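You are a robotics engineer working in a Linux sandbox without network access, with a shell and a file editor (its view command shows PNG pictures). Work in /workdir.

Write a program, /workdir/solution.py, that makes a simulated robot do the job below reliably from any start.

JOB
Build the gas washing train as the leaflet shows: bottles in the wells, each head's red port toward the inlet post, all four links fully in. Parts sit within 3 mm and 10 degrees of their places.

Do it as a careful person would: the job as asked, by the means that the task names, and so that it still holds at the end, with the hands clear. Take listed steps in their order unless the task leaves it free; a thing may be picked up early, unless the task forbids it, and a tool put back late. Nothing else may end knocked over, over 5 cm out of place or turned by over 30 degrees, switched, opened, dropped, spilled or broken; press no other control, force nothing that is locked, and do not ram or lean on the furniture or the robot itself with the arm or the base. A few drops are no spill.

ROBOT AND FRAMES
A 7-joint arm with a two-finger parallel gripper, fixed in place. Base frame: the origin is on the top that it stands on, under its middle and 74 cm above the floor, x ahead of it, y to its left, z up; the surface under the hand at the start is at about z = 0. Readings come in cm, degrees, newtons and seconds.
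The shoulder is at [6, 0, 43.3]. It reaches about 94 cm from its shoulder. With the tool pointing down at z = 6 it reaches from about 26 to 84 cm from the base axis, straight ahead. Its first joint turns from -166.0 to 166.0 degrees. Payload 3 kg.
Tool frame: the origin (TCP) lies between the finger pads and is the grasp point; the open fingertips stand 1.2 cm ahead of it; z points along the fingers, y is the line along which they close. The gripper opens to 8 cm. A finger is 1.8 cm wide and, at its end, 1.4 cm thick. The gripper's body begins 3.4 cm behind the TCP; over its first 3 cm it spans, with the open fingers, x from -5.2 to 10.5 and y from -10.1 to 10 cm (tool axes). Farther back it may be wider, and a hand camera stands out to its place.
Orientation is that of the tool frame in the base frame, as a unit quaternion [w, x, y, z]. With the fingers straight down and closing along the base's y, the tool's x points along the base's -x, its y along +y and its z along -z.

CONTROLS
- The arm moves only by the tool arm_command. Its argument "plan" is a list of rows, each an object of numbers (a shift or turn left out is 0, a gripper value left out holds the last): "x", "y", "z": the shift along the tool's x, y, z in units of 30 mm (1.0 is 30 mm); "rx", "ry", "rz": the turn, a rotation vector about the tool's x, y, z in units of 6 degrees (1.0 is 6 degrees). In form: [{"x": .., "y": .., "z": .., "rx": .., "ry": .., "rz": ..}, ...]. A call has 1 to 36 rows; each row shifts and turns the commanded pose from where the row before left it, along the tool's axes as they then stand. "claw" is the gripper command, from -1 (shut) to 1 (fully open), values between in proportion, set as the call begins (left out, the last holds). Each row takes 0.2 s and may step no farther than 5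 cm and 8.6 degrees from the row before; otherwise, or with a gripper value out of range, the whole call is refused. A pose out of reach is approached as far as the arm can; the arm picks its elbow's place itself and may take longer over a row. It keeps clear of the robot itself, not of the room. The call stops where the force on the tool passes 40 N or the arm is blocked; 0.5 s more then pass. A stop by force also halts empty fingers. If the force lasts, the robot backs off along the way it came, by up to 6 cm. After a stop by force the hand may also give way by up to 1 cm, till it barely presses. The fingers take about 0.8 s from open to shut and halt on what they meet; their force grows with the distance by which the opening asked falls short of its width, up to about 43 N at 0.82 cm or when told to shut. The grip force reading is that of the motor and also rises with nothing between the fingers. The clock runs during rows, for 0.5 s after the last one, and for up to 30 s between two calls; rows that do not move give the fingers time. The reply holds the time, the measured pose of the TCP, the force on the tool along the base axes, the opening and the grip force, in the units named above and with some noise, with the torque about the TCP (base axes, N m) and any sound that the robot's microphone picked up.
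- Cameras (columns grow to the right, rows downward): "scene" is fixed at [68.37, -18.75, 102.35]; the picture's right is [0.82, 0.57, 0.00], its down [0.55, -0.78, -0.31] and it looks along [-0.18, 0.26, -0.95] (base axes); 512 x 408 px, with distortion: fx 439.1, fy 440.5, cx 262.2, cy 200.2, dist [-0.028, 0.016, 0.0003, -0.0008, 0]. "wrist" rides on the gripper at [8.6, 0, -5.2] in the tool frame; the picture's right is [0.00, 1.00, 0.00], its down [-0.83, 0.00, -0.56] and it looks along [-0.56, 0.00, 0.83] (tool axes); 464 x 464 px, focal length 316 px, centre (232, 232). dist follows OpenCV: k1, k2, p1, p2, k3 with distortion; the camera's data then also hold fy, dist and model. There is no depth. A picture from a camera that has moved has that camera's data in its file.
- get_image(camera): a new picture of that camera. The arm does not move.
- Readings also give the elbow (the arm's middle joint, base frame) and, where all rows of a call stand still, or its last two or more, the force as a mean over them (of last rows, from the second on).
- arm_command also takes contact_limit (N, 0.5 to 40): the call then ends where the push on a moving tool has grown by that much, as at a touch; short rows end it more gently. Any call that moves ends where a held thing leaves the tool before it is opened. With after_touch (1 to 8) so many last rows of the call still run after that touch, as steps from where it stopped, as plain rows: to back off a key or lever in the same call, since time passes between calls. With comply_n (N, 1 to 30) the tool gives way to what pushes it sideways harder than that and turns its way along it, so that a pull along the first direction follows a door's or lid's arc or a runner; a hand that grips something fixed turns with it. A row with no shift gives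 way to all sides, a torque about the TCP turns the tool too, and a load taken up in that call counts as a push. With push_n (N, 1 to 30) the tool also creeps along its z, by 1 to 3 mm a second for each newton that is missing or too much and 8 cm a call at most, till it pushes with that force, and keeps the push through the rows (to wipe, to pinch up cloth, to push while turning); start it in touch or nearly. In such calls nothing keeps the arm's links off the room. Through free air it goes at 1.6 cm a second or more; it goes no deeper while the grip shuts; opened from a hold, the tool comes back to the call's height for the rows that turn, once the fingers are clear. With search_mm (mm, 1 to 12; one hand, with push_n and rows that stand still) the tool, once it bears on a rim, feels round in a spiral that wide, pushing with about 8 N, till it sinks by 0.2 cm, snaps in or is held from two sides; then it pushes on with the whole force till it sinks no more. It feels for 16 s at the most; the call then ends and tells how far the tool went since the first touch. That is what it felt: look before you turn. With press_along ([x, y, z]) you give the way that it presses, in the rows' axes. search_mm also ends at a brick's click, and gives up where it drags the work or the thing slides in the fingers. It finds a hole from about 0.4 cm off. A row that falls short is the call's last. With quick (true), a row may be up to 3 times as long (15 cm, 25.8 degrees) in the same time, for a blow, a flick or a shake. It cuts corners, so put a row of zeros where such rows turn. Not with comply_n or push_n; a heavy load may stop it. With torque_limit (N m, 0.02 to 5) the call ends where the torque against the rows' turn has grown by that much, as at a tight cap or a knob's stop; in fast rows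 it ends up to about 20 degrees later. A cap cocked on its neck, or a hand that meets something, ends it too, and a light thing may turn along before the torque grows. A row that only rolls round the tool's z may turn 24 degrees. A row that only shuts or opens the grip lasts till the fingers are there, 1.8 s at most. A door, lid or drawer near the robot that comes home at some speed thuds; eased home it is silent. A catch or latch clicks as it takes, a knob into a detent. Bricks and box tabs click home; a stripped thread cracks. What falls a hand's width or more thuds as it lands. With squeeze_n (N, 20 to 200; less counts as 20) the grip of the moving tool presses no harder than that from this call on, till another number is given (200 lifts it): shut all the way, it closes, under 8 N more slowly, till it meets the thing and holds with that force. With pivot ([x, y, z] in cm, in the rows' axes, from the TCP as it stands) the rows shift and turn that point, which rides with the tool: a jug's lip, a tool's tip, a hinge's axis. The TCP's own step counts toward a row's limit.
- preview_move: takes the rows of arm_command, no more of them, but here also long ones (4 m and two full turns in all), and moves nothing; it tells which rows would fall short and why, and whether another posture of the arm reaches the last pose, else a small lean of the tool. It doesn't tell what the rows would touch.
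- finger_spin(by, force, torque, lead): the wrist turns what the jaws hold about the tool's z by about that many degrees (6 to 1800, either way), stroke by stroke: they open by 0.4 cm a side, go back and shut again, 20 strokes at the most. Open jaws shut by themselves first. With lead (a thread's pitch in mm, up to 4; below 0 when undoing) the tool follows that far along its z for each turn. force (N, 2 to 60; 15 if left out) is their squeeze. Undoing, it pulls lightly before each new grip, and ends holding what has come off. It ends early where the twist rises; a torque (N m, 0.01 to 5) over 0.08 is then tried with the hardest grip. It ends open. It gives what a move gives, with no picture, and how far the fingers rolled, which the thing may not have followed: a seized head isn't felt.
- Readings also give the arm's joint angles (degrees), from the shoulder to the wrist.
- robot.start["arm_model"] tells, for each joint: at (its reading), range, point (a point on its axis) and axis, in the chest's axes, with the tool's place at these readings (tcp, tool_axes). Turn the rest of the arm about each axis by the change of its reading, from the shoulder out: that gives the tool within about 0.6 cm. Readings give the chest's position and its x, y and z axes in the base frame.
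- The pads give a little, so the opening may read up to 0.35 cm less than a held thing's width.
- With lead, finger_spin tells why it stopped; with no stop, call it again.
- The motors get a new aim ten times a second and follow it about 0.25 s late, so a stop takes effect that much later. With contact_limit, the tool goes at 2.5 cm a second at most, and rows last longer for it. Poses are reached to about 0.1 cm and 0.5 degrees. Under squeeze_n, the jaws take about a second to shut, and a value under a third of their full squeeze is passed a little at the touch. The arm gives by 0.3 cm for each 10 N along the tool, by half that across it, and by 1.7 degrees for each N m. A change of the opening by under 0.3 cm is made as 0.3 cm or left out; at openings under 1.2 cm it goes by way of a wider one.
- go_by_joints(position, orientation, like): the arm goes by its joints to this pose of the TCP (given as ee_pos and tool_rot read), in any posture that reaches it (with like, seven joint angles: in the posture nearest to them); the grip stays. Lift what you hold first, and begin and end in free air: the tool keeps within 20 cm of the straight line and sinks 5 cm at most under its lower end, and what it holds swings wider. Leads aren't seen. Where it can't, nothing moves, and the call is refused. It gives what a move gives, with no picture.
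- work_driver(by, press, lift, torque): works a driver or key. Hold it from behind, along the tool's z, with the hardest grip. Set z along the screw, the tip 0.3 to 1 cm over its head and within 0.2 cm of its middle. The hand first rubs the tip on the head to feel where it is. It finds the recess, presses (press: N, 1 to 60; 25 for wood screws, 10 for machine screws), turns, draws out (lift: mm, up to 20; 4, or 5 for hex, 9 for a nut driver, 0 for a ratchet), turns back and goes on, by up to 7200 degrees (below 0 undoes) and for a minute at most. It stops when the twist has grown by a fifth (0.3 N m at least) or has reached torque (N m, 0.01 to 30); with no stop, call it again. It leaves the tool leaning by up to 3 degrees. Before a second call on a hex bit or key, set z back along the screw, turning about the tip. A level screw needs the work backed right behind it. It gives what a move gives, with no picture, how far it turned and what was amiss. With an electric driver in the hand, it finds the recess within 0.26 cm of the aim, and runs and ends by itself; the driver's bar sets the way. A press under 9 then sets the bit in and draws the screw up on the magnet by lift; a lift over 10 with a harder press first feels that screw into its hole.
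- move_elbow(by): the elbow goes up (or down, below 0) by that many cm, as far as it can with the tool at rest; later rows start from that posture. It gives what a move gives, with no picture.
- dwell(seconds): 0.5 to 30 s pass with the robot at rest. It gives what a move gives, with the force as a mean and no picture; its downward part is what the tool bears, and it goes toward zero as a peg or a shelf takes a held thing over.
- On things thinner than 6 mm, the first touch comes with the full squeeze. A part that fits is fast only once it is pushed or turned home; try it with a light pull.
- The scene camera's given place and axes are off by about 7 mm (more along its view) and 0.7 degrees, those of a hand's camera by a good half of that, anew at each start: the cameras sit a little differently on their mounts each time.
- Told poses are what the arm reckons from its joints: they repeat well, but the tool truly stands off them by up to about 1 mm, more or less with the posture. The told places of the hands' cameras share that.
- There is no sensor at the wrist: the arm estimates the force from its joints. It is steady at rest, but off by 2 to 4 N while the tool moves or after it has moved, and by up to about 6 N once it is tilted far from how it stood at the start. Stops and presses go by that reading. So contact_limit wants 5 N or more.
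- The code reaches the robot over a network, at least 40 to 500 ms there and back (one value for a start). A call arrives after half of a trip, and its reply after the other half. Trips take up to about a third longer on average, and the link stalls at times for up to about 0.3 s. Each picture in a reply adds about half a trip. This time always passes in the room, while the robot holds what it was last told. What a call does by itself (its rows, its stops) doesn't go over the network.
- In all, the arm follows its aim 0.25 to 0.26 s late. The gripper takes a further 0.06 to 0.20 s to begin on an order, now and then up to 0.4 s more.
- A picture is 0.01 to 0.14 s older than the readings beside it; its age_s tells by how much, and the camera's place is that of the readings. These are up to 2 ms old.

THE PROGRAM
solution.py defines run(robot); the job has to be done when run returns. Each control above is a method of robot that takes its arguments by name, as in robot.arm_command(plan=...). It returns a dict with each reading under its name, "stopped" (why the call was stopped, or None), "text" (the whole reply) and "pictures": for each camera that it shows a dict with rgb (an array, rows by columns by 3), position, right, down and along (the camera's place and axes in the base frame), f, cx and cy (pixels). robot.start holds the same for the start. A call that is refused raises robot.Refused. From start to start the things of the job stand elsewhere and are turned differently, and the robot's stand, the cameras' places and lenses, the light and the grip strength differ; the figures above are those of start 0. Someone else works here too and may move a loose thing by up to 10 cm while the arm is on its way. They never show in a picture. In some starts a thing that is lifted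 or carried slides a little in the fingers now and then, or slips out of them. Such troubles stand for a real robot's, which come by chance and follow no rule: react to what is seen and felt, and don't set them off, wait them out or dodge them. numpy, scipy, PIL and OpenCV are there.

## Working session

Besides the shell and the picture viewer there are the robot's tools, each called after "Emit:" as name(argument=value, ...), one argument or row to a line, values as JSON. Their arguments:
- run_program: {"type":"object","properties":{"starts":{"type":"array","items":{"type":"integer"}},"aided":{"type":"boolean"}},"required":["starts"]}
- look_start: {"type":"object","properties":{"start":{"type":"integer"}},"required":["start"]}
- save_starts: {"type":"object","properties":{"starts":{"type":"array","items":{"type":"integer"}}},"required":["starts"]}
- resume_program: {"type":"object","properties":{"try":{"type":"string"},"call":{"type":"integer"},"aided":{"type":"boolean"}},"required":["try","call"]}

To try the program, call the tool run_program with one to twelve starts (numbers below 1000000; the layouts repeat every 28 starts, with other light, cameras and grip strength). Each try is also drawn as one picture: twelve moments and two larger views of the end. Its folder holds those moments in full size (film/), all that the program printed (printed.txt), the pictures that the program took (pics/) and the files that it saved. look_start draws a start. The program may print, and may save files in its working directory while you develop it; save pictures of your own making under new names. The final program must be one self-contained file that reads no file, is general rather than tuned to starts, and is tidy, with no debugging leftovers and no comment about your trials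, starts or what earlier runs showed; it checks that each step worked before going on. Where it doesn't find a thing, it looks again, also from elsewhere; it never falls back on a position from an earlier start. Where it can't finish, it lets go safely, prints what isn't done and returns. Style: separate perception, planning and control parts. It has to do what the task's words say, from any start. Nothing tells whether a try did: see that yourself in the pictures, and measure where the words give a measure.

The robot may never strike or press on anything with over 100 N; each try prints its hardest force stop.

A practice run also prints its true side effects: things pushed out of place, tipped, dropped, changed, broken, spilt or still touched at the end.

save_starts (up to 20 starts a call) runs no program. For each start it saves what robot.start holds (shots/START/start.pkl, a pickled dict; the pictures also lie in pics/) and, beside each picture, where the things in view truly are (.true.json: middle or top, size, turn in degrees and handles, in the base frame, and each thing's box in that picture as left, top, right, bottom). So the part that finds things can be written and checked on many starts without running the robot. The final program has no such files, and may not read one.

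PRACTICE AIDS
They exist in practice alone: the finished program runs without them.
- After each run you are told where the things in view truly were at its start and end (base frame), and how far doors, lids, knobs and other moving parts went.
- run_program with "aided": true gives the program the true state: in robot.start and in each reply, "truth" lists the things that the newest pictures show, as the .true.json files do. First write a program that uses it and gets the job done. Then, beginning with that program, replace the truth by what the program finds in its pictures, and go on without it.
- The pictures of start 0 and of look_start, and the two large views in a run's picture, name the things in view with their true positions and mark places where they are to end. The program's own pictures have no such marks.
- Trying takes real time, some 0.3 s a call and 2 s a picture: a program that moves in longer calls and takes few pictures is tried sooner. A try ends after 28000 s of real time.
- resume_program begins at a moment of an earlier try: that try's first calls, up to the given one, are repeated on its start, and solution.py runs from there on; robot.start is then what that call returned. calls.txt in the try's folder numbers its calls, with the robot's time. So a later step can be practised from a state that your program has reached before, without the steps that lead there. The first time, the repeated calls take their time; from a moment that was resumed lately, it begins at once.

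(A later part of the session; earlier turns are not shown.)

```bash
cd /workdir && cat src/c1_kin.py src/c2_world.py src/c3_path.py
```

```text
# ======================================================================================
# Planning: kinematics, collisions, paths, viewpoints and grasps
# ======================================================================================

FINGERS_DOWN = turn("y", 180)
CAMERA_IN_TOOL = pose((8.6, 0, -5.2), np.c_[[0, 1, 0], unit([-0.826, 0, -0.5636]), unit([-0.5636, 0, 0.826])])


class Kinematics:
    """Forward and inverse kinematics for batches of poses, from the robot's own arm model."""

    def __init__(self, start):
        model = start["arm_model"]
        chest = pose(start["chest position"], np.array(start["chest axes"]).T)
        self.zero = np.array(model["at"], float)
        self.low, self.high = np.array(model["range"], float).T
        self.low[3] = max(self.low[3], 26.0)  # the elbow is not to pass its stretched position
        self.points = carry(chest, model["point"])
        self.axes = unit(np.array(model["axis"]) @ chest[:3, :3].T)
        self.tool = chest @ pose(model["tcp"], Rotation.from_matrix(np.array(model["tool_axes"]).T).as_matrix())
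        self.shoulder = self.points[0]
        self.cross = np.array([np.cross(np.eye(3), axis) for axis in self.axes])

    def forward(self, joints):
        """Tool poses, and a point and the direction of each joint's axis."""
        angles = np.radians(np.atleast_2d(joints) - self.zero)
        count = len(angles)
        spin, place = np.tile(np.eye(3), (count, 1, 1)), np.zeros((count, 3))
        points, axes = np.empty((count, 7, 3)), np.empty((count, 7, 3))
        for i, k in enumerate(self.cross):
            points[:, i], axes[:, i] = spin @ self.points[i] + place, spin @ self.axes[i]
            angle = angles[:, i, None, None]
            spin = spin @ (np.eye(3) + np.sin(angle) * k + (1 - np.cos(angle)) * (k @ k))
            place = points[:, i] - spin @ self.points[i]
        tools = np.tile(np.eye(4), (count, 1, 1))
        tools[:, :3, :3] = spin @ self.tool[:3, :3]
        tools[:, :3, 3] = spin @ self.tool[:3, 3] + place
        return tools, points, axes

    def follow(self, targets, joints, rounds=25, settle=0):
        """Joint angles for the targets, starting at joints, and which targets were reached.

        During the first `settle` rounds the posture also drifts to where it is least strained.
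        """
        joints = np.array(joints, float)
        for step in range(rounds + 1):
            tools, points, axes = self.forward(joints)
            spin = Rotation.from_matrix(targets[:, :3, :3] @ tools[:, :3, :3].transpose(0, 2, 1)).as_rotvec()
            error = np.c_[targets[:, :3, 3] - tools[:, :3, 3], 30 * spin]
            size = np.linalg.norm(error, axis=1)
            if step == rounds or (step >= settle and size.max() < 0.02):
                break
            lever = np.cross(axes, tools[:, None, :3, 3] - points)
            jacobian = np.concatenate([lever, 30 * axes], 2).transpose(0, 2, 1)
            drift = -0.1 * np.clip(self.strain_slope(joints), -1.5, 1.5) * (step < settle)
            error -= (jacobian @ drift[..., None])[..., 0]
            damping = (0.3 + 0.8 * size)[:, None, None] * np.eye(6)
            push = np.linalg.solve(jacobian @ jacobian.transpose(0, 2, 1) + damping, error[..., None])
            change = (jacobian.transpose(0, 2, 1) @ push)[..., 0] + drift
            change *= np.minimum(1, 0.4 / (np.abs(change).max(1, keepdims=True) + 1e-9))
            joints = np.clip(joints + np.degrees(change), self.low + 3, self.high - 3)
        return joints, size < 0.1

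    def strain_terms(self, joints):
        near_limit = np.maximum(0, 1 - np.minimum(joints - self.low, self.high - joints) / 25) ** 2
        return near_limit + (joints / 100) ** 2 * [0, 0, 1.0, 0, 0.3, 0, 0]

    def strain_slope(self, joints):
        return (self.strain_terms(joints + 0.5) - self.strain_terms(joints - 0.5)) * 57.3

    def strain(self, joints):
        return self.strain_terms(joints).sum(-1)

    def seeds(self, targets, swivel, twist, lap):
        """First guesses for the targets, with the elbow swivelled and the forearm twisted so far."""
        bearing = np.degrees(np.arctan2(*(targets[:, :2, 3] - self.shoulder[:2]).T[::-1]))
        joints = np.tile([0.0, 25.0, swivel, 120.0, twist, 30.0, 0.0], (len(targets), 1))
        joints[:, 0] = bearing - 0.7 * swivel
        tools = self.forward(joints)[0]
        across = np.einsum("nij,ni->nj", tools[:, :3, :2], targets[:, :3, 0])
        sense = np.sign(self.axes[6] @ self.tool[:3, 2])
        middle = (self.low[6] + self.high[6]) / 2 + lap
        roll = (sense * np.degrees(np.arctan2(across[:, 1], across[:, 0])) - middle + 180) % 360 - 180 + middle
        joints[:, 6] = roll
        return np.clip(joints, self.low + 5, self.high - 5)

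    def postures(self, targets, thorough=True):
        """For each target a list of postures that reach it, the least strained first."""
        targets = np.asarray(targets)
        result = [[] for _ in targets]
        usual = [(0, 0), (0, 75), (0, -75)]
        unusual = [(side * swivel, twist) for side in (-1, 1) for swivel in (35, 75) for twist in (-130, -60, 60, 130)]
        for bends in (usual, unusual) if thorough else (usual,):
            wanted = [i for i, found in enumerate(result) if not found]
            if not wanted:
                break
            seeds = [self.seeds(targets[wanted], *bend, lap) for bend in bends for lap in (-45, 45)]
            joints, reached = self.follow(np.tile(targets[wanted], (len(seeds), 1, 1)), np.concatenate(seeds), 50, 26)
            joints, reached = joints.reshape(len(seeds), -1, 7), reached.reshape(len(seeds), -1)
            for column, i in enumerate(wanted):
                for q in sorted(joints[reached[:, column], column], key=self.strain):
                    if all(np.abs(q - other).max() > 25 for other in result[i]):
                        result[i].append(q)
        return result

    def arm_balls(self, joints):
        """Centres and radii of balls that cover the elbow, the forearm and the wrist."""
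        _, points, axes = self.forward(joints)
        elbow, wrist, across = points[:, 3], points[:, 5], axes[:, 5]
        behind = wrist - 10 * axes[:, 4]
        centres = [elbow, 0.65 * elbow + 0.35 * behind, 0.3 * elbow + 0.7 * behind, behind,
                   wrist + 4 * across, wrist - 4 * across, behind + 5 * across, behind - 5 * across]
        return np.stack(centres, 1), np.array([11.0, 10.0, 8.5, 7.0, 7.0, 7.0, 6.5, 6.5])


def hand_balls(opening):
    """Clusters (centres, radius) of balls in the tool frame that cover the hand with a small margin."""
    here, clusters = np.eye(4), []
    for side in (-1, 1):
        inner = side * opening / 2
        pad = box(here, span(0, 0.9), (inner, inner + side * 1.4), (-0.6, 1.2))
        knuckle = box(here, span(0, 1.0), (inner + side * 0.9, inner + side * 2.0), (-1.5, -0.9))
        root = box(here, span(0, 1.05), (inner + side * 0.9, inner + side * 2.6), (-3.4, -2.0))
        clusters += [(pad.surface(0.6), 0.05), (np.r_[knuckle.surface(1.1), root.surface(1.1)], 0.15)]
    for y in (-6.35, 0, 6.35):
        clusters += [(box(here, span(0, 1.3), span(y, 3.15), (-5.5, -4.1)).surface(1.3), 0.95),
                     (box(here, span(0, 1.5), span(y, 2.75), (-9.5, -7.3)).surface(1.9), 1.5)]
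    camera = shift(9.35, 0, -6.45) @ turn("y", -34)
    return clusters + [(box(camera, span(0, 1.3), span(0, 1.3), span(0, 1.15)).surface(1.3), 0.25),
                       (np.linspace((3.5, 0, -8.8), (7.5, 0, -7.2), 4), 0.9),
                       (box(here, (-5.25, -3.0), span(0, 1.5), (-8.0, -4.3)).surface(1.3), 0.25),
                       (box(here, span(0, 1.8), span(0, 8.0), (-12.6, -12.5)).surface(2.0), 2.2),
                       (np.linspace((0, 0, -14), (0, 0, -26), 5), 5.2)]


def load_balls(kind, in_hand):
    """A cluster of balls in the tool frame that covers a part held at the pose in_hand."""
    return [(np.concatenate([solid.surface(0.9) for solid in part_solids(kind, in_hand)]), 0.1)]


def tool_clearance(solids, tools, clusters, enough=3.0):
    """For each tool pose the least distance of the balls from the solids, capped at `enough`."""
    tools = np.asarray(tools).reshape(-1, 4, 4)
    spins, places = tools[:, :3, :3].transpose(0, 2, 1), tools[:, None, :3, 3]
    middles = np.array([centres.mean(0) for centres, _ in clusters])
    reaches = np.array([np.linalg.norm(centres - centres.mean(0), axis=1).max() + r for centres, r in clusters])
    middles, result = middles @ spins + places, np.full(len(tools), float(enough))
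    for solid in solids:
        bounds = solid.distance(middles) - reaches
        for index in np.flatnonzero((bounds < result[:, None]).any(0)):
            near = np.flatnonzero((bounds[:, index] < result) & (result > -0.3))
            centres, radius = clusters[index]
            result[near] = np.minimum(result[near], solid.distance(centres @ spins[near] + places[near]).min(1) - radius)
    return result


def lifted(tools, height):
    return shift(z=height) @ tools


def over_loose_parts(solids):
    """The solids, and a layer as high as a standing bottle: one may have been put anywhere."""
    return solids + [box(np.eye(4), (-200, 200), (-200, 200), (-10, BOARD_TOP + BOTTLE_HEIGHT - 0.6))]


class Router:
    """Finds clear postures and paths for the hand, with whatever it holds."""

    def __init__(self, kinematics):
        self.kinematics = kinematics

    def arm_clearance(self, solids, joints):
        centres, radii = self.kinematics.arm_balls(joints)
        return np.min([(solid.distance(centres) - radii).min(1) for solid in solids], axis=0)

    def swing_is_clear(self, solids, first, last, balls):
        """Whether the way keeps a margin; it may be narrower near ends that are themselves in a tight spot."""
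        share = np.linspace(0, 1, int(np.abs(last - first).max() / 1.5) + 3)
        joints, travel = first + share[:, None] * (last - first), np.abs(last - first).max() * share

        def keeps(room, margin, slack, gain):
            ramp = np.minimum(room[0] + gain * travel, room[-1] + gain * travel[::-1]) - slack
            return bool((room >= np.minimum(margin, ramp)).all())

        return (keeps(self.arm_clearance(solids, joints), 0.6, 0.8, 0.03)
                and keeps(tool_clearance(solids, self.kinematics.forward(joints)[0], balls), 1.6, 0.15, 0.06))

    def raised(self, joints, height):
        """A posture with the tool turned as before, but at least that high and in easy reach."""
        tool = self.kinematics.forward(joints)[0][0]
        outward = unit((tool[:3, 3] - self.kinematics.shoulder) * [1, 1, 0])
        for pull in (0, 4, -6, 10, -14):
            target = moved(tool, UP * max(height - tool[2, 3], 3) - pull * outward)
            result, reached = self.kinematics.follow(target[None], joints[None], 40)
            if reached[0]:
                return result[0]
        return joints

    def detours(self, first, last):
        yield [last]
        for height in (20, 28, 38, 48):
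            start, end = self.raised(first, height), self.raised(last, height)
            yield from ([start, last], [end, last], [start, end, last])
        for bearing in (first[0], last[0], (first[0] + last[0]) / 2):
            hub = np.array([bearing, -10, 0, 115, 0, 65, (first[6] + last[6]) / 2])
            yield from ([hub, last], [self.raised(first, 32), hub, self.raised(last, 32), last])

    def routes(self, solids, first, last, balls):
        """Lists of postures to swing through on a clear way from first to last, the simplest first."""
        solids = over_loose_parts(solids)
        for stops in self.detours(first, last):
            if all(self.swing_is_clear(solids, a, b, balls) for a, b in zip([first] + stops, stops)):
                yield stops

    def viewpoints(self, solids, joints, balls, sights, facings):
        """Postures for those of the sights (eye, target, cost) that are clear and in reach, the best first."""
        tools = np.array([camera_tool(eye, target, facing) for eye, target, _ in sights for facing in facings])
        costs = np.repeat([cost for _, _, cost in sights], len(facings)) + (1 + tools[:, 2, 2])
        clear = np.flatnonzero(tool_clearance(over_loose_parts(solids), tools, balls) > 1.7)
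        clear = clear[np.argsort(costs[clear])]
        for first in range(0, len(clear), 36):
            batch = clear[first:first + 36]
            options = [(costs[index] + self.kinematics.strain(q) + np.abs(q - joints).max() / 150, q)
                       for index, postures in zip(batch, self.kinematics.postures(tools[batch], thorough=False))
                       for q in postures]
            options.sort(key=lambda option: option[0])
            yield from (q for _, q in options if self.arm_clearance(solids, q)[0] > 0.6)


def camera_tool(eye, target, facing):
    """The tool pose that puts the hand's camera at eye, aimed at target, the fingers toward `facing`."""
    along = unit(np.subtract(target, eye))
    right = unit(np.cross(turn("z", facing)[:3, 0] + 0.3 * UP, along))
    return pose(eye, np.c_[right, np.cross(along, right), along]) @ inverse(CAMERA_IN_TOOL)
```

```bash
cd /workdir && cat src/c4_grasp.py src/d1_arm.py
```

```text
STRAIGHT = {"bottle": 4.5, "head": 8.0, "link": 3.0}  # how far a part is lifted or lowered plumb


@dataclass(eq=False)
class Grasp:
    """A way to hold a part: the tool's pose in the part's frame, and the width between the pads.

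    A grasp that advances lets the part be seated if it stands, or stood up if it lies.
    """
    hold: np.ndarray
    width: float
    cost: float
    advances: bool

    @property
    def opening(self):
        return self.width + 1.1


def pad_reach(lean):
    """How far the pads reach beyond the TCP, along a direction that far off the tool's z axis."""
    return 1.2 * abs(np.cos(np.radians(lean))) + 0.9 * abs(np.sin(np.radians(lean)))


def bottle_grasps(upright):
    if upright:
        return [Grasp(shift(z=z) @ turn("y", lean) @ FINGERS_DOWN, 2 * BOTTLE_RADIUS, cost + abs(lean) / 15, True)
                for z, cost in ((7.2, 0), (7.9, 0.4)) for lean in (0, -15, 15, -30, 30)]
    ways = [(z, lean) for z in (6.6, 7.4) for lean in (38, 42, 46, 50, 58, 64)]
    ways += [(z, lean) for z in (4.3, 2.9, 5.7, 1.5, 7.1) for lean in (75, 90, 105, 120)]
    return [Grasp(shift(z=z) @ turn("y", lean) @ shift(z=0.3) @ turn("z", flip) @ FINGERS_DOWN, 2 * BOTTLE_RADIUS,
                  abs(z - 4.3) / 5, lean < 70) for z, lean in ways for flip in (0, 180)]


def head_grasps(upright):
    return [Grasp(shift(z=pad_reach(lean) + 0.3 - HEAD_HEIGHT) @ turn("z", yaw) @ turn("y", lean) @ FINGERS_DOWN,
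                  2 * HEAD_RADIUS, abs(lean) / 12, True) for yaw in range(0, 360, 20) for lean in (0, -12, 12, -24, 24)]


def link_grasps(upright):
    """By the grip's flat faces, across both legs, or by the grip's top and underside."""
    span_of_legs = 2 * (LEG_X + LEG_RADIUS)
    if upright:
        faces = [Grasp(shift(z=GRIP_Z) @ turn("y", lean) @ FINGERS_DOWN, 2 * GRIP_HALF[1], abs(lean) / 15, True)
                 for lean in (0, -15, 15, -30, 30)]
        return faces + [Grasp(shift(z=3.0) @ turn("z", 90) @ turn("y", lean) @ FINGERS_DOWN, span_of_legs,
                              1 + abs(lean) / 15, False) for lean in (0, -20, 20)]
    grasps = []
    for lean, (depth, cost), flip in itertools.product((38, 42, 46, 50, 58, 62, 66, 78, 90, 105, 120),
                                                       ((0.5, 0), (0.35, 0.8), (0.2, 3)), (-90, 90)):
        hold = shift(0, depth - pad_reach(90 - lean), 2.4) @ turn("x", lean) @ turn("z", flip) @ FINGERS_DOWN
        grasps.append(Grasp(hold, span_of_legs, cost, lean < 70 and depth > 0.3))
    for lean, (depth, cost), flip in itertools.product((0, -20, 20, -35, 35), ((0.45, 0), (0.15, 0.5)), (0, 180)):
        hold = shift(0, depth - pad_reach(lean), GRIP_Z) @ turn("x", 90) @ turn("y", lean) @ turn("z", flip)
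        grasps.append(Grasp(hold @ FINGERS_DOWN, 2 * GRIP_HALF[2], cost + abs(lean) / 40, False))
    return grasps


def grasps_for(part):
    return {"bottle": bottle_grasps, "head": head_grasps, "link": link_grasps}[part.kind](part.upright)


def alike(kind, frame):
    """The poses in which a part looks the same as in this one."""
    step = {"bottle": 15, "link": 180, "head": 360}[kind]
    return [frame @ turn("z", yaw) for yaw in range(0, 360, step)]


@dataclass
class Visit:
    """The hand's way to a part at `frame`: from the posture `joints` to just above it, then straight down."""
    frame: np.ndarray
    joints: np.ndarray
    cost: float


@dataclass
class Move:
    part: Part
    grasp: Grasp
    pick: Visit
    place: Visit
    seats: bool


class Planner:
    """Decides which part goes where next, and how it is held."""

    def __init__(self, router, scene):
        self.router, self.kinematics, self.scene = router, router.kinematics, scene

    def crowding(self, kind, grasp, frames, solids):
        """What it costs to bring the open hand straight down to a part at each frame; inf where it can't."""
        tools, balls = frames @ grasp.hold, hand_balls(grasp.opening)
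        floors, others = [s for s in solids if s.floor], [s for s in solids if not s.floor]
        room = np.where((tools[:, 2, 2] < -0.35) & (np.abs(tools[:, 2, 1]) < 0.55), 1.2, 0.0)
        for rise in (0, 0.8, 1.8, 3, 4.5, 6.5, 9):
            live = np.flatnonzero(room > 0.12)
            if not rise and len(live):
                live = live[tool_clearance(floors, tools[live], balls, 0.1) > 0.04]
                room[np.setdiff1d(np.arange(len(room)), live)] = 0
            if len(live):
                room[live] = np.minimum(room[live], tool_clearance(others, lifted(tools[live], rise), balls, 1.2))
        lean = 1.5 * (1 + tools[:, 2, 2]) + 4 * np.abs(tools[:, 2, 1])
        return np.where(room > 0.12, 2 * (1.2 - room) ** 2 + lean, np.inf)

    def way_out(self, kind, tool, postures, balls, solids):
        """For the postures that can leave a tool pose upward: the posture at the top, and the strain on the way."""
        low, outward = lifted(tool, STRAIGHT[kind]), unit((tool[:3, 3] - self.kinematics.shoulder) * [1, 1, 0])
        for drift in (0, 8) if np.linalg.norm(tool[:2, 3]) < 50 else (0, -7):
            column = np.array([moved(tool, rise * UP + drift * outward) for rise in np.arange(STRAIGHT[kind] + 2, 20)])
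            clear = tool_clearance(over_loose_parts(solids), column, balls) > 1.3
            top = column[clear.argmax()]
            stations = [low, (low + top) / 2, top]
            if not clear.any() or (drift and tool_clearance(solids, stations, balls).min() < 0.6):
                continue
            path = [np.array(postures)]
            good = self.router.arm_clearance(solids, path[0]) > 0
            for station in stations:
                joints, reached = self.kinematics.follow(np.tile(station, (len(good), 1, 1)), path[-1])
                good &= reached & (np.abs(joints - path[-1]).max(1) < 25)
                path.append(joints)
            if good.any():
                return list(zip(path[-1][good], self.kinematics.strain(np.array(path)).max(0)[good] + abs(drift) / 20))
        return []

    def visits(self, kind, grasp, frames, costs, solids, joints):
        """The visits that the arm can make to the frames, the best first among each dozen."""
        order = [i for i in np.argsort(costs) if np.isfinite(costs[i])]
        balls = hand_balls(grasp.opening) + load_balls(kind, inverse(grasp.hold))
        for first in range(0, min(len(order), 48), 12):
            chosen = order[first:first + 12]
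            tools = frames[chosen] @ grasp.hold
            found = [Visit(frames[index], top, costs[index] + strain + np.abs(top - joints).max() / 300)
                     for index, tool, postures in zip(chosen, tools, self.kinematics.postures(tools)) if postures
                     for top, strain in self.way_out(kind, tool, postures, balls, solids)]
            yield from sorted(found, key=lambda visit: visit.cost)

    def picks(self, part, grasps, solids):
        """For the grasps that have room: least cost, grasp, frames and their costs; the cheapest first."""
        frames, options = np.array(alike(part.kind, part.pose)), []
        for grasp in grasps:
            costs = self.crowding(part.kind, grasp, frames, solids)
            if np.isfinite(costs).any():
                options.append((grasp.cost + costs.min(), grasp, frames, costs))
        return sorted(options, key=lambda option: option[0])

    def can_pick(self, part, grasps, solids, limit):
        """Whether one of the grasps picks the part up at less than that cost."""
        for bound, grasp, frames, costs in self.picks(part, grasps, solids)[:8]:
            visit = next(self.visits(part.kind, grasp, frames, costs, solids, self.kinematics.zero), None)
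            if visit is not None and grasp.cost + visit.cost < limit:
                return True
        return False

    def transfer(self, part, grasps, goals, goal_costs, joints, seats=False, accept=lambda goal: True):
        """The cheapest move of a part to one of the goals, or None."""
        solids, best, best_cost, tried = self.scene.solids(without=[part]), None, np.inf, 0
        for bound, grasp, frames, costs in self.picks(part, grasps, solids):
            if bound + 1 > best_cost or (best and tried > 7):
                break
            pick = next(self.visits(part.kind, grasp, frames, costs, solids, joints), None)
            if pick is None:
                continue
            tried += 1
            costs = goal_costs + self.crowding(part.kind, grasp, goals, solids)
            places = self.visits(part.kind, grasp, goals, costs, solids, pick.joints)
            place = next((visit for visit in itertools.islice(places, 30) if accept(visit.frame)), None)
            if place is not None and grasp.cost + pick.cost + place.cost < best_cost:
                best, best_cost = Move(part, grasp, pick, place, seats), grasp.cost + pick.cost + place.cost
        return best

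    def seating(self, part, joints):
        """The move of a part into the train, or None."""
        if part.kind == "link" and not part.upright:
            return None
        loose, body = self.scene.loose_solids(without=[part]), load_balls(part.kind, np.eye(4))
        seats = [index for index in self.scene.open_seats(part.kind) if tool_clearance(
            loose, [lifted(self.scene.seat(part.kind, index), rise) for rise in (0, 2, 4)], body).min() > 0.2]
        if not seats:
            return None
        seats = seats if part.kind == "bottle" else seats[-1:]
        goals = np.array([goal for index in seats for goal in alike(part.kind, self.scene.seat(part.kind, index))])
        grasps = [grasp for grasp in grasps_for(part) if grasp.advances]
        return self.transfer(part, grasps, goals, np.zeros(len(goals)), joints, seats=True)

    def spare_places(self, part, upright):
        """Poses on the board or in the rack where a part may wait, and their costs."""
        if part.kind == "head":
            others = [head.mark for head in self.scene.of_kind("head") if head is not part]
            frames = [site @ turn("z", yaw) for site in self.scene.head_sites()[:4] for yaw in range(0, 360, 30)
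                      if all(np.linalg.norm(site[:3, 3] - other) > 2 for other in others)]
            return np.array(frames), np.zeros(len(frames))
        if upright:
            rest = np.eye(4)
        elif part.kind == "bottle":
            rest = shift(z=BOTTLE_RADIUS) @ turn("y", -90) @ shift(z=-BOTTLE_HEIGHT / 2)
        else:
            side = 1 if part.pose[2, 1] > 0 else -1
            rest = shift(z=GRIP_HALF[1]) @ turn("x", 90 * side) @ shift(z=-2.3)
        xs, ys = (-28.5, -25, -21.5, -18, -12, -6, 0, 6, 12, 17), (-15.7, -11, -7.5, -3, 2, 7, 9.5)
        frames = frames_around(self.scene.kit @ shift(z=BOARD_TOP), xs, ys, range(0, 360, 30)) @ rest
        body = load_balls(part.kind, np.eye(4))
        outline = carry(inverse(self.scene.kit), body[0][0] @ frames[:, :3, :3].transpose(0, 2, 1) + frames[:, None, :3, 3])
        on_board = (np.abs(outline[..., :2] - BOARD_MIDDLE) < np.subtract(BOARD_HALF, 0.6)).all((1, 2))
        room = tool_clearance([s for s in self.scene.fixtures() if not s.floor], frames, body, 4.0)
        apart = tool_clearance(self.scene.loose_solids(without=[part]), frames, body, 8.0)
        costs = (4 - room) / 4 + (8 - apart) / 4 + np.linalg.norm(frames[:, :3, 3] - part.mark, axis=1) / 60
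        free = on_board & (room > 1.2) & (apart > 3)
        return frames[free], costs[free]

    def later_solids(self, part):
        """What will be in the way when it is a part's turn."""
        if part.kind != "link":
            return self.scene.solids(without=[part])
        others = self.scene.of_kind("bottle") + self.scene.of_kind("head") + [part]
        return self.scene.solids(without=others) + self.scene.finished_train()

    def parking(self, part, upright, joints):
        """The move of a part to a spare place from which it can go on, or None."""
        goals, costs = self.spare_places(part, upright)
        solids = self.later_solids(part) if upright else self.scene.solids(without=[part])
        verdicts = {}

        def accept(goal):
            if goal.tobytes() not in verdicts:
                waiting = Part(part.kind, goal if upright or part.kind == "link" else frame_along(goal[:3, 3], goal[:3, 2]))
                onward = [g for g in grasps_for(waiting) if g.advances and g.cost < 0.7]
                verdicts[goal.tobytes()] = self.can_pick(waiting, onward, solids, 3.0)
            return verdicts[goal.tobytes()]

        grasps = [g for g in grasps_for(part) if g.advances or upright == part.upright]
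        return self.transfer(part, grasps, goals, costs, joints, accept=accept) if len(goals) else None

    def refuge(self, part, grasp, joints):
        """The visit to a place where a part that is held can be put for now, or None."""
        solids = self.scene.solids(without=[part])
        for upright in (True, False):
            goals, costs = self.spare_places(part, upright)
            if len(goals):
                costs = costs + self.crowding(part.kind, grasp, goals, solids)
                visit = next(self.visits(part.kind, grasp, goals, costs, solids, joints), None)
                if visit is not None:
                    return visit
        return None

    def escape(self, tool, joints, balls, held):
        """Tool poses that lead up from a pose until the hand is above all loose parts."""
        solids, path = over_loose_parts(self.scene.solids(without=[held])), []
        outward = unit((tool[:3, 3] - self.kinematics.shoulder) * [1, 1, 0])
        while tool_clearance(solids, tool, balls)[0] < 1.3 and len(path) < 8:
            steps = np.array([moved(tool, 2.5 * UP + drift * outward) for drift in (0, 2, -2)])
            postures, reached = self.kinematics.follow(steps, np.tile(joints, (3, 1)))
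            if not reached.any():
                break
            tool, joints = steps[reached.argmax()], postures[reached.argmax()]
            path.append(tool)
        return path

    def would_be_shut_in(self, link):
        """Whether a link has to be moved before the train is in the way."""
        grasps = [g for g in grasps_for(link) if g.advances or not link.upright]
        return not self.can_pick(link, grasps, self.later_solids(link), 3.5)

    def options(self, joints):
        """The moves to try, the most useful first; None for each that isn't possible."""
        stage = next(kind for kind in STAGES if self.scene.open_seats(kind))

        def waiting(kind):
            parts = [part for part in self.scene.of_kind(kind, seated=False) if part.moves < 7]
            return sorted(parts, key=lambda p: (p.upright == (kind == "bottle"), p.moves,
                                                abs(carry(inverse(self.scene.kit), p.mark)[1])))

        def preparations(parts):
            for upright in (True, False):
                yield from (self.parking(part, upright, joints) for part in parts if upright or not part.upright)

        if stage != "link":
            yield from preparations([link for link in waiting("link") if self.would_be_shut_in(link)])
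        for part in waiting(stage):
            yield self.seating(part, joints)
            if stage == "bottle" and not part.upright:
                yield from preparations([part])
        if stage != "head":
            yield from preparations(waiting(stage))

    def next_move(self, joints):
        return next((move for move in self.options(joints) if move is not None), None)


# ======================================================================================
# Control
# ======================================================================================


class Arm:
    """The robot's commands, in terms of base-frame poses."""

    def __init__(self, robot):
        self.robot = robot
        self.kinematics = Kinematics(robot.start)
        self.router = Router(self.kinematics)
        self.read(robot.start)
        self.aim, self.shut = self.pose, False

    def read(self, reply):
        w, x, y, z = reply["tool_rot"]
        self.pose = pose(reply["ee_pos"], Rotation.from_quat([x, y, z, w]).as_matrix())
        self.joints = np.array(reply["joint angles"], float)
        self.force = np.array(reply["wrist_force"], float)
        self.width, self.stopped = reply["width"], reply["stopped"]
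        return reply

    def swing(self, joints, splits=1):
        """Goes to a posture by the joints. Tells whether the robot accepted the move."""
        target = self.kinematics.forward(joints)[0][0]
        x, y, z, w = Rotation.from_matrix(target[:3, :3]).as_quat().tolist()
        try:
            self.read(self.robot.go_by_joints(position=target[:3, 3].tolist(), orientation=[w, x, y, z],
                                              like=joints.tolist()))
        except self.robot.Refused:
            return splits > 0 and self.swing((self.joints + joints) / 2, splits - 1) and self.swing(joints, splits - 1)
        self.aim = self.pose if self.stopped else target
        if self.stopped:
            raise Trouble(f"a move was stopped: {self.stopped}")
        return True

    def travel(self, solids, joints, balls):
        """Goes to a posture on a clear way. Tells whether it got there."""
        for refused in range(8):
            stops = next(itertools.islice(self.router.routes(solids, self.joints, joints, balls), refused, None), None)
            if stops is None:
                break
            if all(self.swing(stop) for stop in stops):
                return True
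        return False

    def rows(self, first, last, step):
        spin = Rotation.from_matrix(first[:3, :3].T @ last[:3, :3]).as_rotvec(degrees=True)
        way = last[:3, 3] - first[:3, 3]
        count = max(1, int(np.ceil(max(np.linalg.norm(way) / step, np.linalg.norm(spin) / 6))))
        rows = []
        for i in range(count):
            axes = first[:3, :3] @ Rotation.from_rotvec(spin * i / count, degrees=True).as_matrix()
            values = np.r_[axes.T @ way / 3, spin / 6] / count
            rows.append(dict(zip(("x", "y", "z", "rx", "ry", "rz"), values.tolist())))
        return rows

    def line(self, *legs, **options):
        """Moves straight through (pose, cm per row) legs. Tells whether it got to the end."""
        rows, last = [], self.aim
        for target, step in legs:
            rows += self.rows(last, target, step)
            last = target
        for first in range(0, len(rows), 36):
            self.read(self.robot.arm_command(plan=rows[first:first + 36], **options))
            if self.stopped:
                self.aim = self.pose
                return False
        self.aim = last
        return True

    def feel_for_hole(self):
        """Feels round in a small spiral, pushing down lightly, till the held part sinks in."""
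        down = (-self.pose[2, :3]).tolist()
        self.read(self.robot.arm_command(plan=[{}] * 5, push_n=8, search_mm=4, press_along=down))
        self.aim = pose(self.pose[:3, 3], self.aim[:3, :3])

    def claw(self, opening):
        """Sets the opening; 0 grips with the full force."""
        self.shut = opening == 0
        rows = 2 + int(abs(self.width - opening) / 2.5)
        self.read(self.robot.arm_command(plan=[{}] * rows, claw=min(opening, 8.0) / 4 - 1))

    def picture(self, camera):
        return self.robot.get_image(camera=camera)["pictures"][camera]
```

```bash
cd /workdir && cat src/d2_look.py src/d3_work.py
```

```text
# Where the hand's camera stands and what it aims at, in the kit's frame; for some, the way the fingers face.
OVERVIEW = (((-20, -6, 43), (-28, -4, 0)), ((-4, -12, 43), (-5, -5, 0)), ((15, -10, 43), (17, -5, 0)))
CALIBRATION = (((0, -22, 25), (-2, -6, 4), 90), ((-6, -7, 27), (-7, -7, 5), 180), ((-10, -7, 27), (-8, -7, 5), 0))
SURVEY = (((-22, -20, 40), (-27, -18, 0)), ((-24, 6, 40), (-26, 9, 0)), ((-3, 8, 40), (-3, 14, 0)),
          ((13, 2, 32), (14, 4, 3)), ((24, 11, 37), (27, 12, 0)), ((27, 0, 34), (25, 0, 0)),
          ((22, -22, 36), (27, -17, 0)))
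OUTSKIRTS = tuple(((x * 0.85, min(y * 0.8, 12), 38), (x, y, 0)) for x, y in (
    (-42, -12), (-42, 12), (-25, 26), (25, 24), (40, 10), (40, -14), (14, -28), (-14, -28)))
AUDIT = (((-9, -17, 29), (-4, 0, 12)), ((3, -7, 33), (1, 0, 12)), ((14, -17, 29), (6, 0, 12)))
# The same in the base frame, for when the kit has not been found.
SEARCH = (((38, -8, 45), (45, -20, 0)), ((50, 0, 45), (72, 0, 0)), ((38, 8, 45), (45, 20, 0)))


class Lookout:
    """Takes the hand's camera round and keeps the scene up to date."""

    def __init__(self, arm, scene):
        self.arm, self.scene = arm, scene
        self.camera = HandCamera(arm.robot.start["pictures"]["wrist"], arm.pose)
        self.evidence = {}  # for each part, the views taken since it last moved
        self.studied = []  # points that close-ups were taken of
        self.lost_near = None

    def look(self):
        return self.camera.view(self.arm.picture("wrist"), self.arm.pose[:3, 3], self.arm.width)

    def look_from(self, sights, facings=range(0, 360, 30)):
        """A list with the view from the best of the sights (eye, target, cost); empty if none can be had."""
        solids, balls = self.scene.solids(), hand_balls(self.arm.width)
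        for joints in itertools.islice(self.arm.router.viewpoints(solids, self.arm.joints, balls, sights, facings), 4):
            if self.arm.travel(solids, joints, balls):
                return [self.look()]
        return []

    def tour(self, kit, stations):
        views = []
        for eye, target, *facing in stations:
            eye, target = carry(kit, eye), carry(kit, target)
            outward = unit(eye * [1, 1, 0])
            sights = [(eye + a * outward + b * UP, target, (abs(a) + b) / 8) for a, b in (
                (0, 0), (-6, 0), (6, 0), (0, 5), (-13, 0))]
            facings = [heading(kit[:3, 0]) + f + d for f in facing for d in (0, -30, 30)] or range(0, 360, 30)
            views += self.look_from(sights, facings)
        return views

    def close_ups(self, point):
        """Views of a point from three sides."""
        views, screens = [], self.scene.screens()
        self.studied.append(point)
        for bearing in heading(point) + np.array([180, 60, -60]):
            eyes = [(point + distance * (turn("z", bearing + aside) @ turn("y", slant))[:3, 2],
                     abs(aside) / 50 + abs(slant - 35) / 25 + (distance - 21) / 6)
                    for aside in (0, -40, 40) for slant in (35, 18) for distance in (21, 27)]
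            views += self.look_from([(eye, point, cost + 3 * any(s.hides(eye, point) for s in screens))
                                     for eye, cost in eyes])
        return views

    def find_bench(self):
        """Finds the kit, the error of the camera's mount and the leaflet. Returns the views taken."""
        scene, views = self.scene, []
        for bearing in (0, 45, -45, 0):
            score, kit = find_kit(views + [View(self.arm.picture("scene"))])
            if score > 0.3:
                scene.kit = kit
                views = self.tour(kit, OVERVIEW)
                score, kit = find_kit(views)
            if score > 0.3:
                scene.kit = kit
                views += self.tour(kit, CALIBRATION + SURVEY)
                scene.kit, self.camera.error = calibrate(views, kit)
                if scene.kit is not None:
                    scene.leaflet = find_leaflet(views, scene.kit)
                    return views
            scene.kit = None
            views = self.tour(turn("z", bearing), SEARCH)
        raise Trouble("the kit was not found")

    def forget(self, part):
        self.scene.parts.remove(part)
        self.evidence.pop(part, None)
        self.lost_near = part.mark

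    def register(self, views):
        """Adds the parts that the views show to the scene. Returns them and the blue spots left unexplained."""
        scene = self.scene
        for part in scene.parts[:]:
            if part not in self.evidence or self.evidence[part] is not views:
                if sum(is_gone(part, view, scene.screens()) for view in views) > 1:
                    self.forget(part)
        sites = [site for site in scene.head_sites()
                 if all(np.linalg.norm(head.mark - site[:3, 3]) > 2 for head in scene.of_kind("head"))]
        heads = [find_head(views, site, scene.screens()) for site in sites if "head" in scene.missing()]
        found = [Part("head", frame, level=True) for frame in heads if frame is not None]
        scene.parts += found
        blue, spots = find_blue_parts(views, scene)
        for part in blue:
            settle(part, views, scene)
        scene.parts += blue
        for part in found + blue:
            part.seated, self.evidence[part] = scene.seat_of(part) is not None, views
        return found + blue, spots

    def is_news(self, point):
        return self.scene.is_near(point) and all(np.linalg.norm(point - seen) > 3.5 for seen in self.studied)

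    def take_stock(self, views, stations):
        """Looks on until all parts are known. Parts that lie, and unclear spots, get close-ups."""
        scene, stations, self.studied = self.scene, list(stations), []
        while True:
            found, spots = self.register(views)
            lying = [part for part in found if not part.upright and self.is_news(part.mark)]
            leads = [point for point in (spot.at_height(2.5) for spot in spots) if self.is_news(point)]
            if lying:
                for part in lying:
                    self.forget(part)
                    views += self.close_ups(part.mark)
            elif not scene.missing():
                return
            elif leads and len(self.studied) < 6:
                views += self.close_ups(leads[0])
            elif stations:
                views += self.tour(scene.kit, stations[:3])
                del stations[:3]
            else:
                return

    def survey(self):
        """Brings the scene up to date after something has changed, starting where it happened."""
        kit, stations = self.scene.kit, OVERVIEW + SURVEY + AUDIT[::2]
        if self.lost_near is not None:
            stations = sorted(stations, key=lambda s: np.linalg.norm((carry(kit, s[1]) - self.lost_near)[:2]))
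        self.take_stock(self.tour(kit, stations[:3]), [*stations[3:], *OUTSKIRTS])

    def check_surroundings(self, view, point, held=None):
        """Raises Trouble if the view shows that something has been moved near the point."""
        scene = self.scene
        for part in scene.parts:
            if part is not held and not part.seated and is_gone(part, view, scene.screens()):
                self.forget(part)
                raise Trouble(f"a {part.kind} is no longer where it was")
        for spot in strange_spots(view, scene):
            places = spot.at_height(np.array([2.5, BOARD_TOP + BAND_Z]))
            if np.linalg.norm((places - point)[:, :2], axis=1).min() < 13 and self.is_news(places[0]):
                self.lost_near = places[0]
                self.studied.append(places[0])
                raise Trouble("something unknown is in the way")

    def confirm(self, part, view):
        """Refines a part's pose with a new view. Raises Trouble if the part isn't there."""
        screens = self.scene.screens(without=[part])
        frame = find_again(part, view, screens)
        if frame is None or np.linalg.norm(Part(part.kind, frame).mark - part.mark) > 0.6:
            self.forget(part)
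            raise Trouble(f"a {part.kind} is not where it should be")
        if part.level:
            part.pose = frame
        else:
            self.evidence[part] = self.evidence[part] + [view]
            part.pose = fit_part(part.kind, self.evidence[part], part.pose, screens, FREE, (0.25, 0.12))[0]

    def find_seat(self, move, view):
        """The pose that a part has to end in, from where the view shows the well, the bottle or the ports."""
        scene, kind, frame = self.scene, move.part.kind, move.place.frame
        screens = scene.screens(without=[move.part])
        index = scene.seat_of(Part(kind, frame))
        if kind == "bottle":
            rim = moved(frame, (BLOCK_TOP - WELL_FLOOR) * UP)[:3, 3]
            seen = locate_well([view], rim, screens)
            return frame if seen is None or np.linalg.norm(seen - rim) > 0.3 else moved(frame, seen - rim)
        if kind == "head":
            bottle = scene.seated_at("bottle", index)
            self.confirm(bottle, view)
            return moved(frame, (bottle.pose[:3, 3] - frame[:3, 3]) * [1, 1, 0])
        ports = []
        for place, red in ((index - 1, False), (index, True)):
            top = scene.seated_at("head", place).pose if place >= 0 else scene.kit @ shift(POST_X, 0, TRAIN_TOP)
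            port = carry(top, (-PORT_OFFSET if red else PORT_OFFSET, 0, 0))
            seen = locate_port([view], port, red, screens)
            ports.append(port if seen is None or np.linalg.norm(seen - port) > 0.35 else seen)
        line = (ports[1] - ports[0]) * np.sign((ports[1] - ports[0]) @ frame[:3, 0])
        return shift(*np.mean(ports, 0)[:2], frame[2, 3]) @ turn("z", heading(line))

    def audit(self):
        """Looks at the finished train; forgets the parts that aren't in their seats."""
        views = self.tour(self.scene.kit, AUDIT)
        for part in self.scene.parts[:]:
            frame, (mark, _) = fit_part(part.kind, views, part.pose, self.scene.screens(without=[part]), SNUG)
            seen = Part(part.kind, frame)
            if mark < 0.3 or self.scene.seat_of(seen) is None or abs(seen.mark[2] - part.mark[2]) > 0.25:
                self.forget(part)


ENTRY = {"bottle": BLOCK_TOP - WELL_FLOOR, "head": 1.3, "link": PORT_DEPTH}  # how deep a part goes into its seat


class Builder:
    """Carries the moves out and checks each step."""

    def __init__(self, robot):
        self.arm, self.scene = Arm(robot), Scene()
        self.lookout = Lookout(self.arm, self.scene)
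        self.planner = Planner(self.arm.router, self.scene)
        self.held, self.grasp = None, None

    def glide(self, *tools):
        """Moves through free air, along straight lines."""
        if not self.arm.line(*[(tool, 2.0) for tool in tools]):
            self.check_hold()
            raise Trouble(f"a move was stopped: {self.arm.stopped}")

    def check_hold(self):
        """Raises Trouble if the part has left the fingers."""
        if self.held is not None and abs(self.arm.width - self.grasp.width + 0.05) > 0.45:
            part, self.held = self.held, None
            part.pose = self.arm.pose @ inverse(self.grasp.hold)
            self.lookout.forget(part)
            raise Trouble(f"the {part.kind} is not in the fingers")

    def hover(self, visit, grasp):
        """Brings the hand over a place."""
        balls = hand_balls(grasp.opening) + (load_balls(self.held.kind, inverse(grasp.hold)) if self.held else [])
        try:
            if not self.arm.travel(self.scene.solids(without=[self.held]), visit.joints, balls):
                raise Trouble("no clear way was found")
        finally:
            self.check_hold()
        return self.arm.aim

    def pick(self, move):
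        arm, part, grasp = self.arm, move.part, move.grasp
        part.moves += 1
        hold = inverse(part.pose) @ move.pick.frame @ grasp.hold
        arm.claw(grasp.opening)
        top = self.hover(move.pick, grasp)
        view = self.lookout.look()
        self.lookout.confirm(part, view)
        self.lookout.check_surroundings(view, part.mark)
        self.glide(lifted(part.pose @ hold, STRAIGHT[part.kind]), lifted(part.pose @ hold, 3.5))
        self.lookout.confirm(part, self.lookout.look())
        tool = part.pose @ hold
        self.glide(lifted(tool, 3.0))
        if not arm.line((tool, 0.5), contact_limit=7):
            if arm.pose[2, 3] - tool[2, 3] > 0.35:
                self.lookout.forget(part)
                raise Trouble(f"the fingers met something above the {part.kind}")
            self.glide(lifted(arm.pose, 0.1))
        arm.claw(0)
        self.held, self.grasp = part, replace(grasp, hold=grasp.hold @ inverse(tool) @ arm.pose)
        self.check_hold()
        self.glide(lifted(arm.aim, STRAIGHT[part.kind]), top)
        self.check_hold()

    def look_at_load(self):
        """Measures how the part sits in the fingers. Returns the view."""
        view, part = self.lookout.look(), self.held
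        frame = fit_held(part.kind, view, view.tool @ inverse(self.grasp.hold))
        if frame is not None:
            self.grasp = replace(self.grasp, hold=inverse(frame) @ view.tool)
        part.pose = view.tool @ inverse(self.grasp.hold)
        return view

    def tool_for(self, frame):
        """The tool's pose that puts the held part at a frame."""
        return frame @ self.grasp.hold

    def push_home(self, goal):
        """Lowers the held part into its seat. Tells whether it is all the way in."""
        arm, tool = self.arm, self.tool_for(goal)
        for feel in (True, False):
            arm.line((moved(arm.aim, (tool[2, 3] - 0.7 - arm.aim[2, 3]) * UP), 0.5), contact_limit=8)
            self.check_hold()
            if arm.pose[2, 3] - tool[2, 3] < 0.3:
                return True
            if feel:
                arm.feel_for_hole()
        return False

    def seat(self, move):
        """Puts the held part into the train."""
        kind = move.part.kind
        top = self.hover(move.place, self.grasp)
        for _ in range(3):
            view = self.look_at_load()
            self.lookout.check_surroundings(view, move.place.frame[:3, 3], move.part)
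            goal = self.lookout.find_seat(move, view)
            if kind == "head":  # its dip tube is off the middle and goes in first
                entry = self.tool_for(goal @ shift(x=0.6))
                self.glide(lifted(entry, STRAIGHT[kind]))
                if not self.arm.line((lifted(entry, 5.0), 0.5), contact_limit=7):
                    self.glide(lifted(entry, STRAIGHT[kind]), top)
                    continue
            else:
                self.glide(lifted(self.tool_for(goal), STRAIGHT[kind]))
            self.glide(lifted(self.tool_for(goal), ENTRY[kind] + 1.2))
            self.look_at_load()
            self.glide(lifted(self.tool_for(goal), ENTRY[kind] + 0.7))
            if self.push_home(goal):
                return self.release(goal, top)
            self.glide(lifted(self.arm.aim, STRAIGHT[kind] - ENTRY[kind]), top)
        raise Trouble(f"the {kind} did not go in")

    def park(self, visit):
        """Sets the held part down at a spare place."""
        top = self.hover(visit, self.grasp)
        self.lookout.check_surroundings(self.look_at_load(), visit.frame[:3, 3], self.held)
        self.glide(lifted(self.tool_for(visit.frame), STRAIGHT[self.held.kind]))
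        self.look_at_load()
        tool = self.tool_for(visit.frame)
        self.glide(lifted(tool, STRAIGHT[self.held.kind] - 1.5))
        self.arm.line((lifted(tool, 0.5), 0.5), (lifted(tool, -0.15), 0.1), contact_limit=6)
        self.check_hold()
        if self.arm.pose[2, 3] - tool[2, 3] > 0.4:
            raise Trouble("something is in the way at the spare place")
        self.release(visit.frame, top)

    def release(self, frame, top):
        """Lets go of the part, backs off and checks that it stays where it was put."""
        part, self.held = self.held, None
        part.pose, part.level = frame, True
        self.arm.claw(self.grasp.opening)
        self.glide(lifted(self.arm.aim, STRAIGHT[part.kind]), top)
        self.lookout.confirm(part, self.lookout.look())
        part.seated = self.scene.seat_of(part) is not None
        if part.kind == "bottle" and not part.upright:
            part.pose = frame_along(part.pose[:3, 3], part.pose[:3, 2])

    def rise(self):
        """Takes the hand up, out from among the parts."""
        balls = hand_balls(self.arm.width)
        if self.held is not None:
            balls += load_balls(self.held.kind, inverse(self.grasp.hold))
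        for tool in self.planner.escape(self.arm.pose, self.arm.joints, balls, self.held):
            self.arm.line((tool, 1.5))

    def make_safe(self):
        """Empties the hand, if need be at a spare place, and takes it up."""
        for _ in range(3):
            try:
                if self.held is None:
                    break
                self.rise()
                visit = self.planner.refuge(self.held, self.grasp, self.arm.joints)
                if visit is not None:
                    self.park(visit)
            except Trouble as trouble:
                print(f"{trouble}; trying again")
        if self.held is not None:
            self.arm.line((lifted(self.arm.aim, -25), 0.5), contact_limit=6)
            self.lookout.forget(self.held)
            self.held = None
        if self.arm.shut:
            self.arm.claw(self.grasp.opening)
        self.rise()

    def step(self):
        """Makes the next move. Tells whether the job is done."""
        if not any(self.scene.open_seats(kind) for kind in STAGES):
            self.lookout.audit()
            if any(self.scene.open_seats(kind) for kind in STAGES):
                raise Trouble("the train is not as it should be")
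            return True
        move = self.planner.next_move(self.arm.joints)
        if move is None:
            for part in self.scene.parts[:]:
                if not part.seated:
                    self.lookout.forget(part)
            raise Trouble("no way was found to go on")
        self.pick(move)
        if move.seats:
            self.seat(move)
        else:
            self.park(move.place)
        return False

    def build(self):
        """Works until the job is done or too much has gone wrong. Tells whether it is done."""
        for _ in range(MOST_TROUBLES):
            try:
                if self.scene.kit is None:
                    self.lookout.take_stock(self.lookout.find_bench(), OUTSKIRTS)
                else:
                    self.lookout.survey()
                while not self.step():
                    pass
                return True
            except Trouble as trouble:
                print(f"{trouble}; looking again")
                self.make_safe()
        return False


MOST_TROUBLES = 4


def run(robot):
    builder = Builder(robot)
    if builder.build():
        print("The gas washing train is built.")
    elif builder.scene.kit is None:
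        print("Nothing is done: the kit was not found.")
    else:
        print("Not done:", ", ".join(f"{kind} {index + 1}" for kind in STAGES for index in builder.scene.open_seats(kind)))
```

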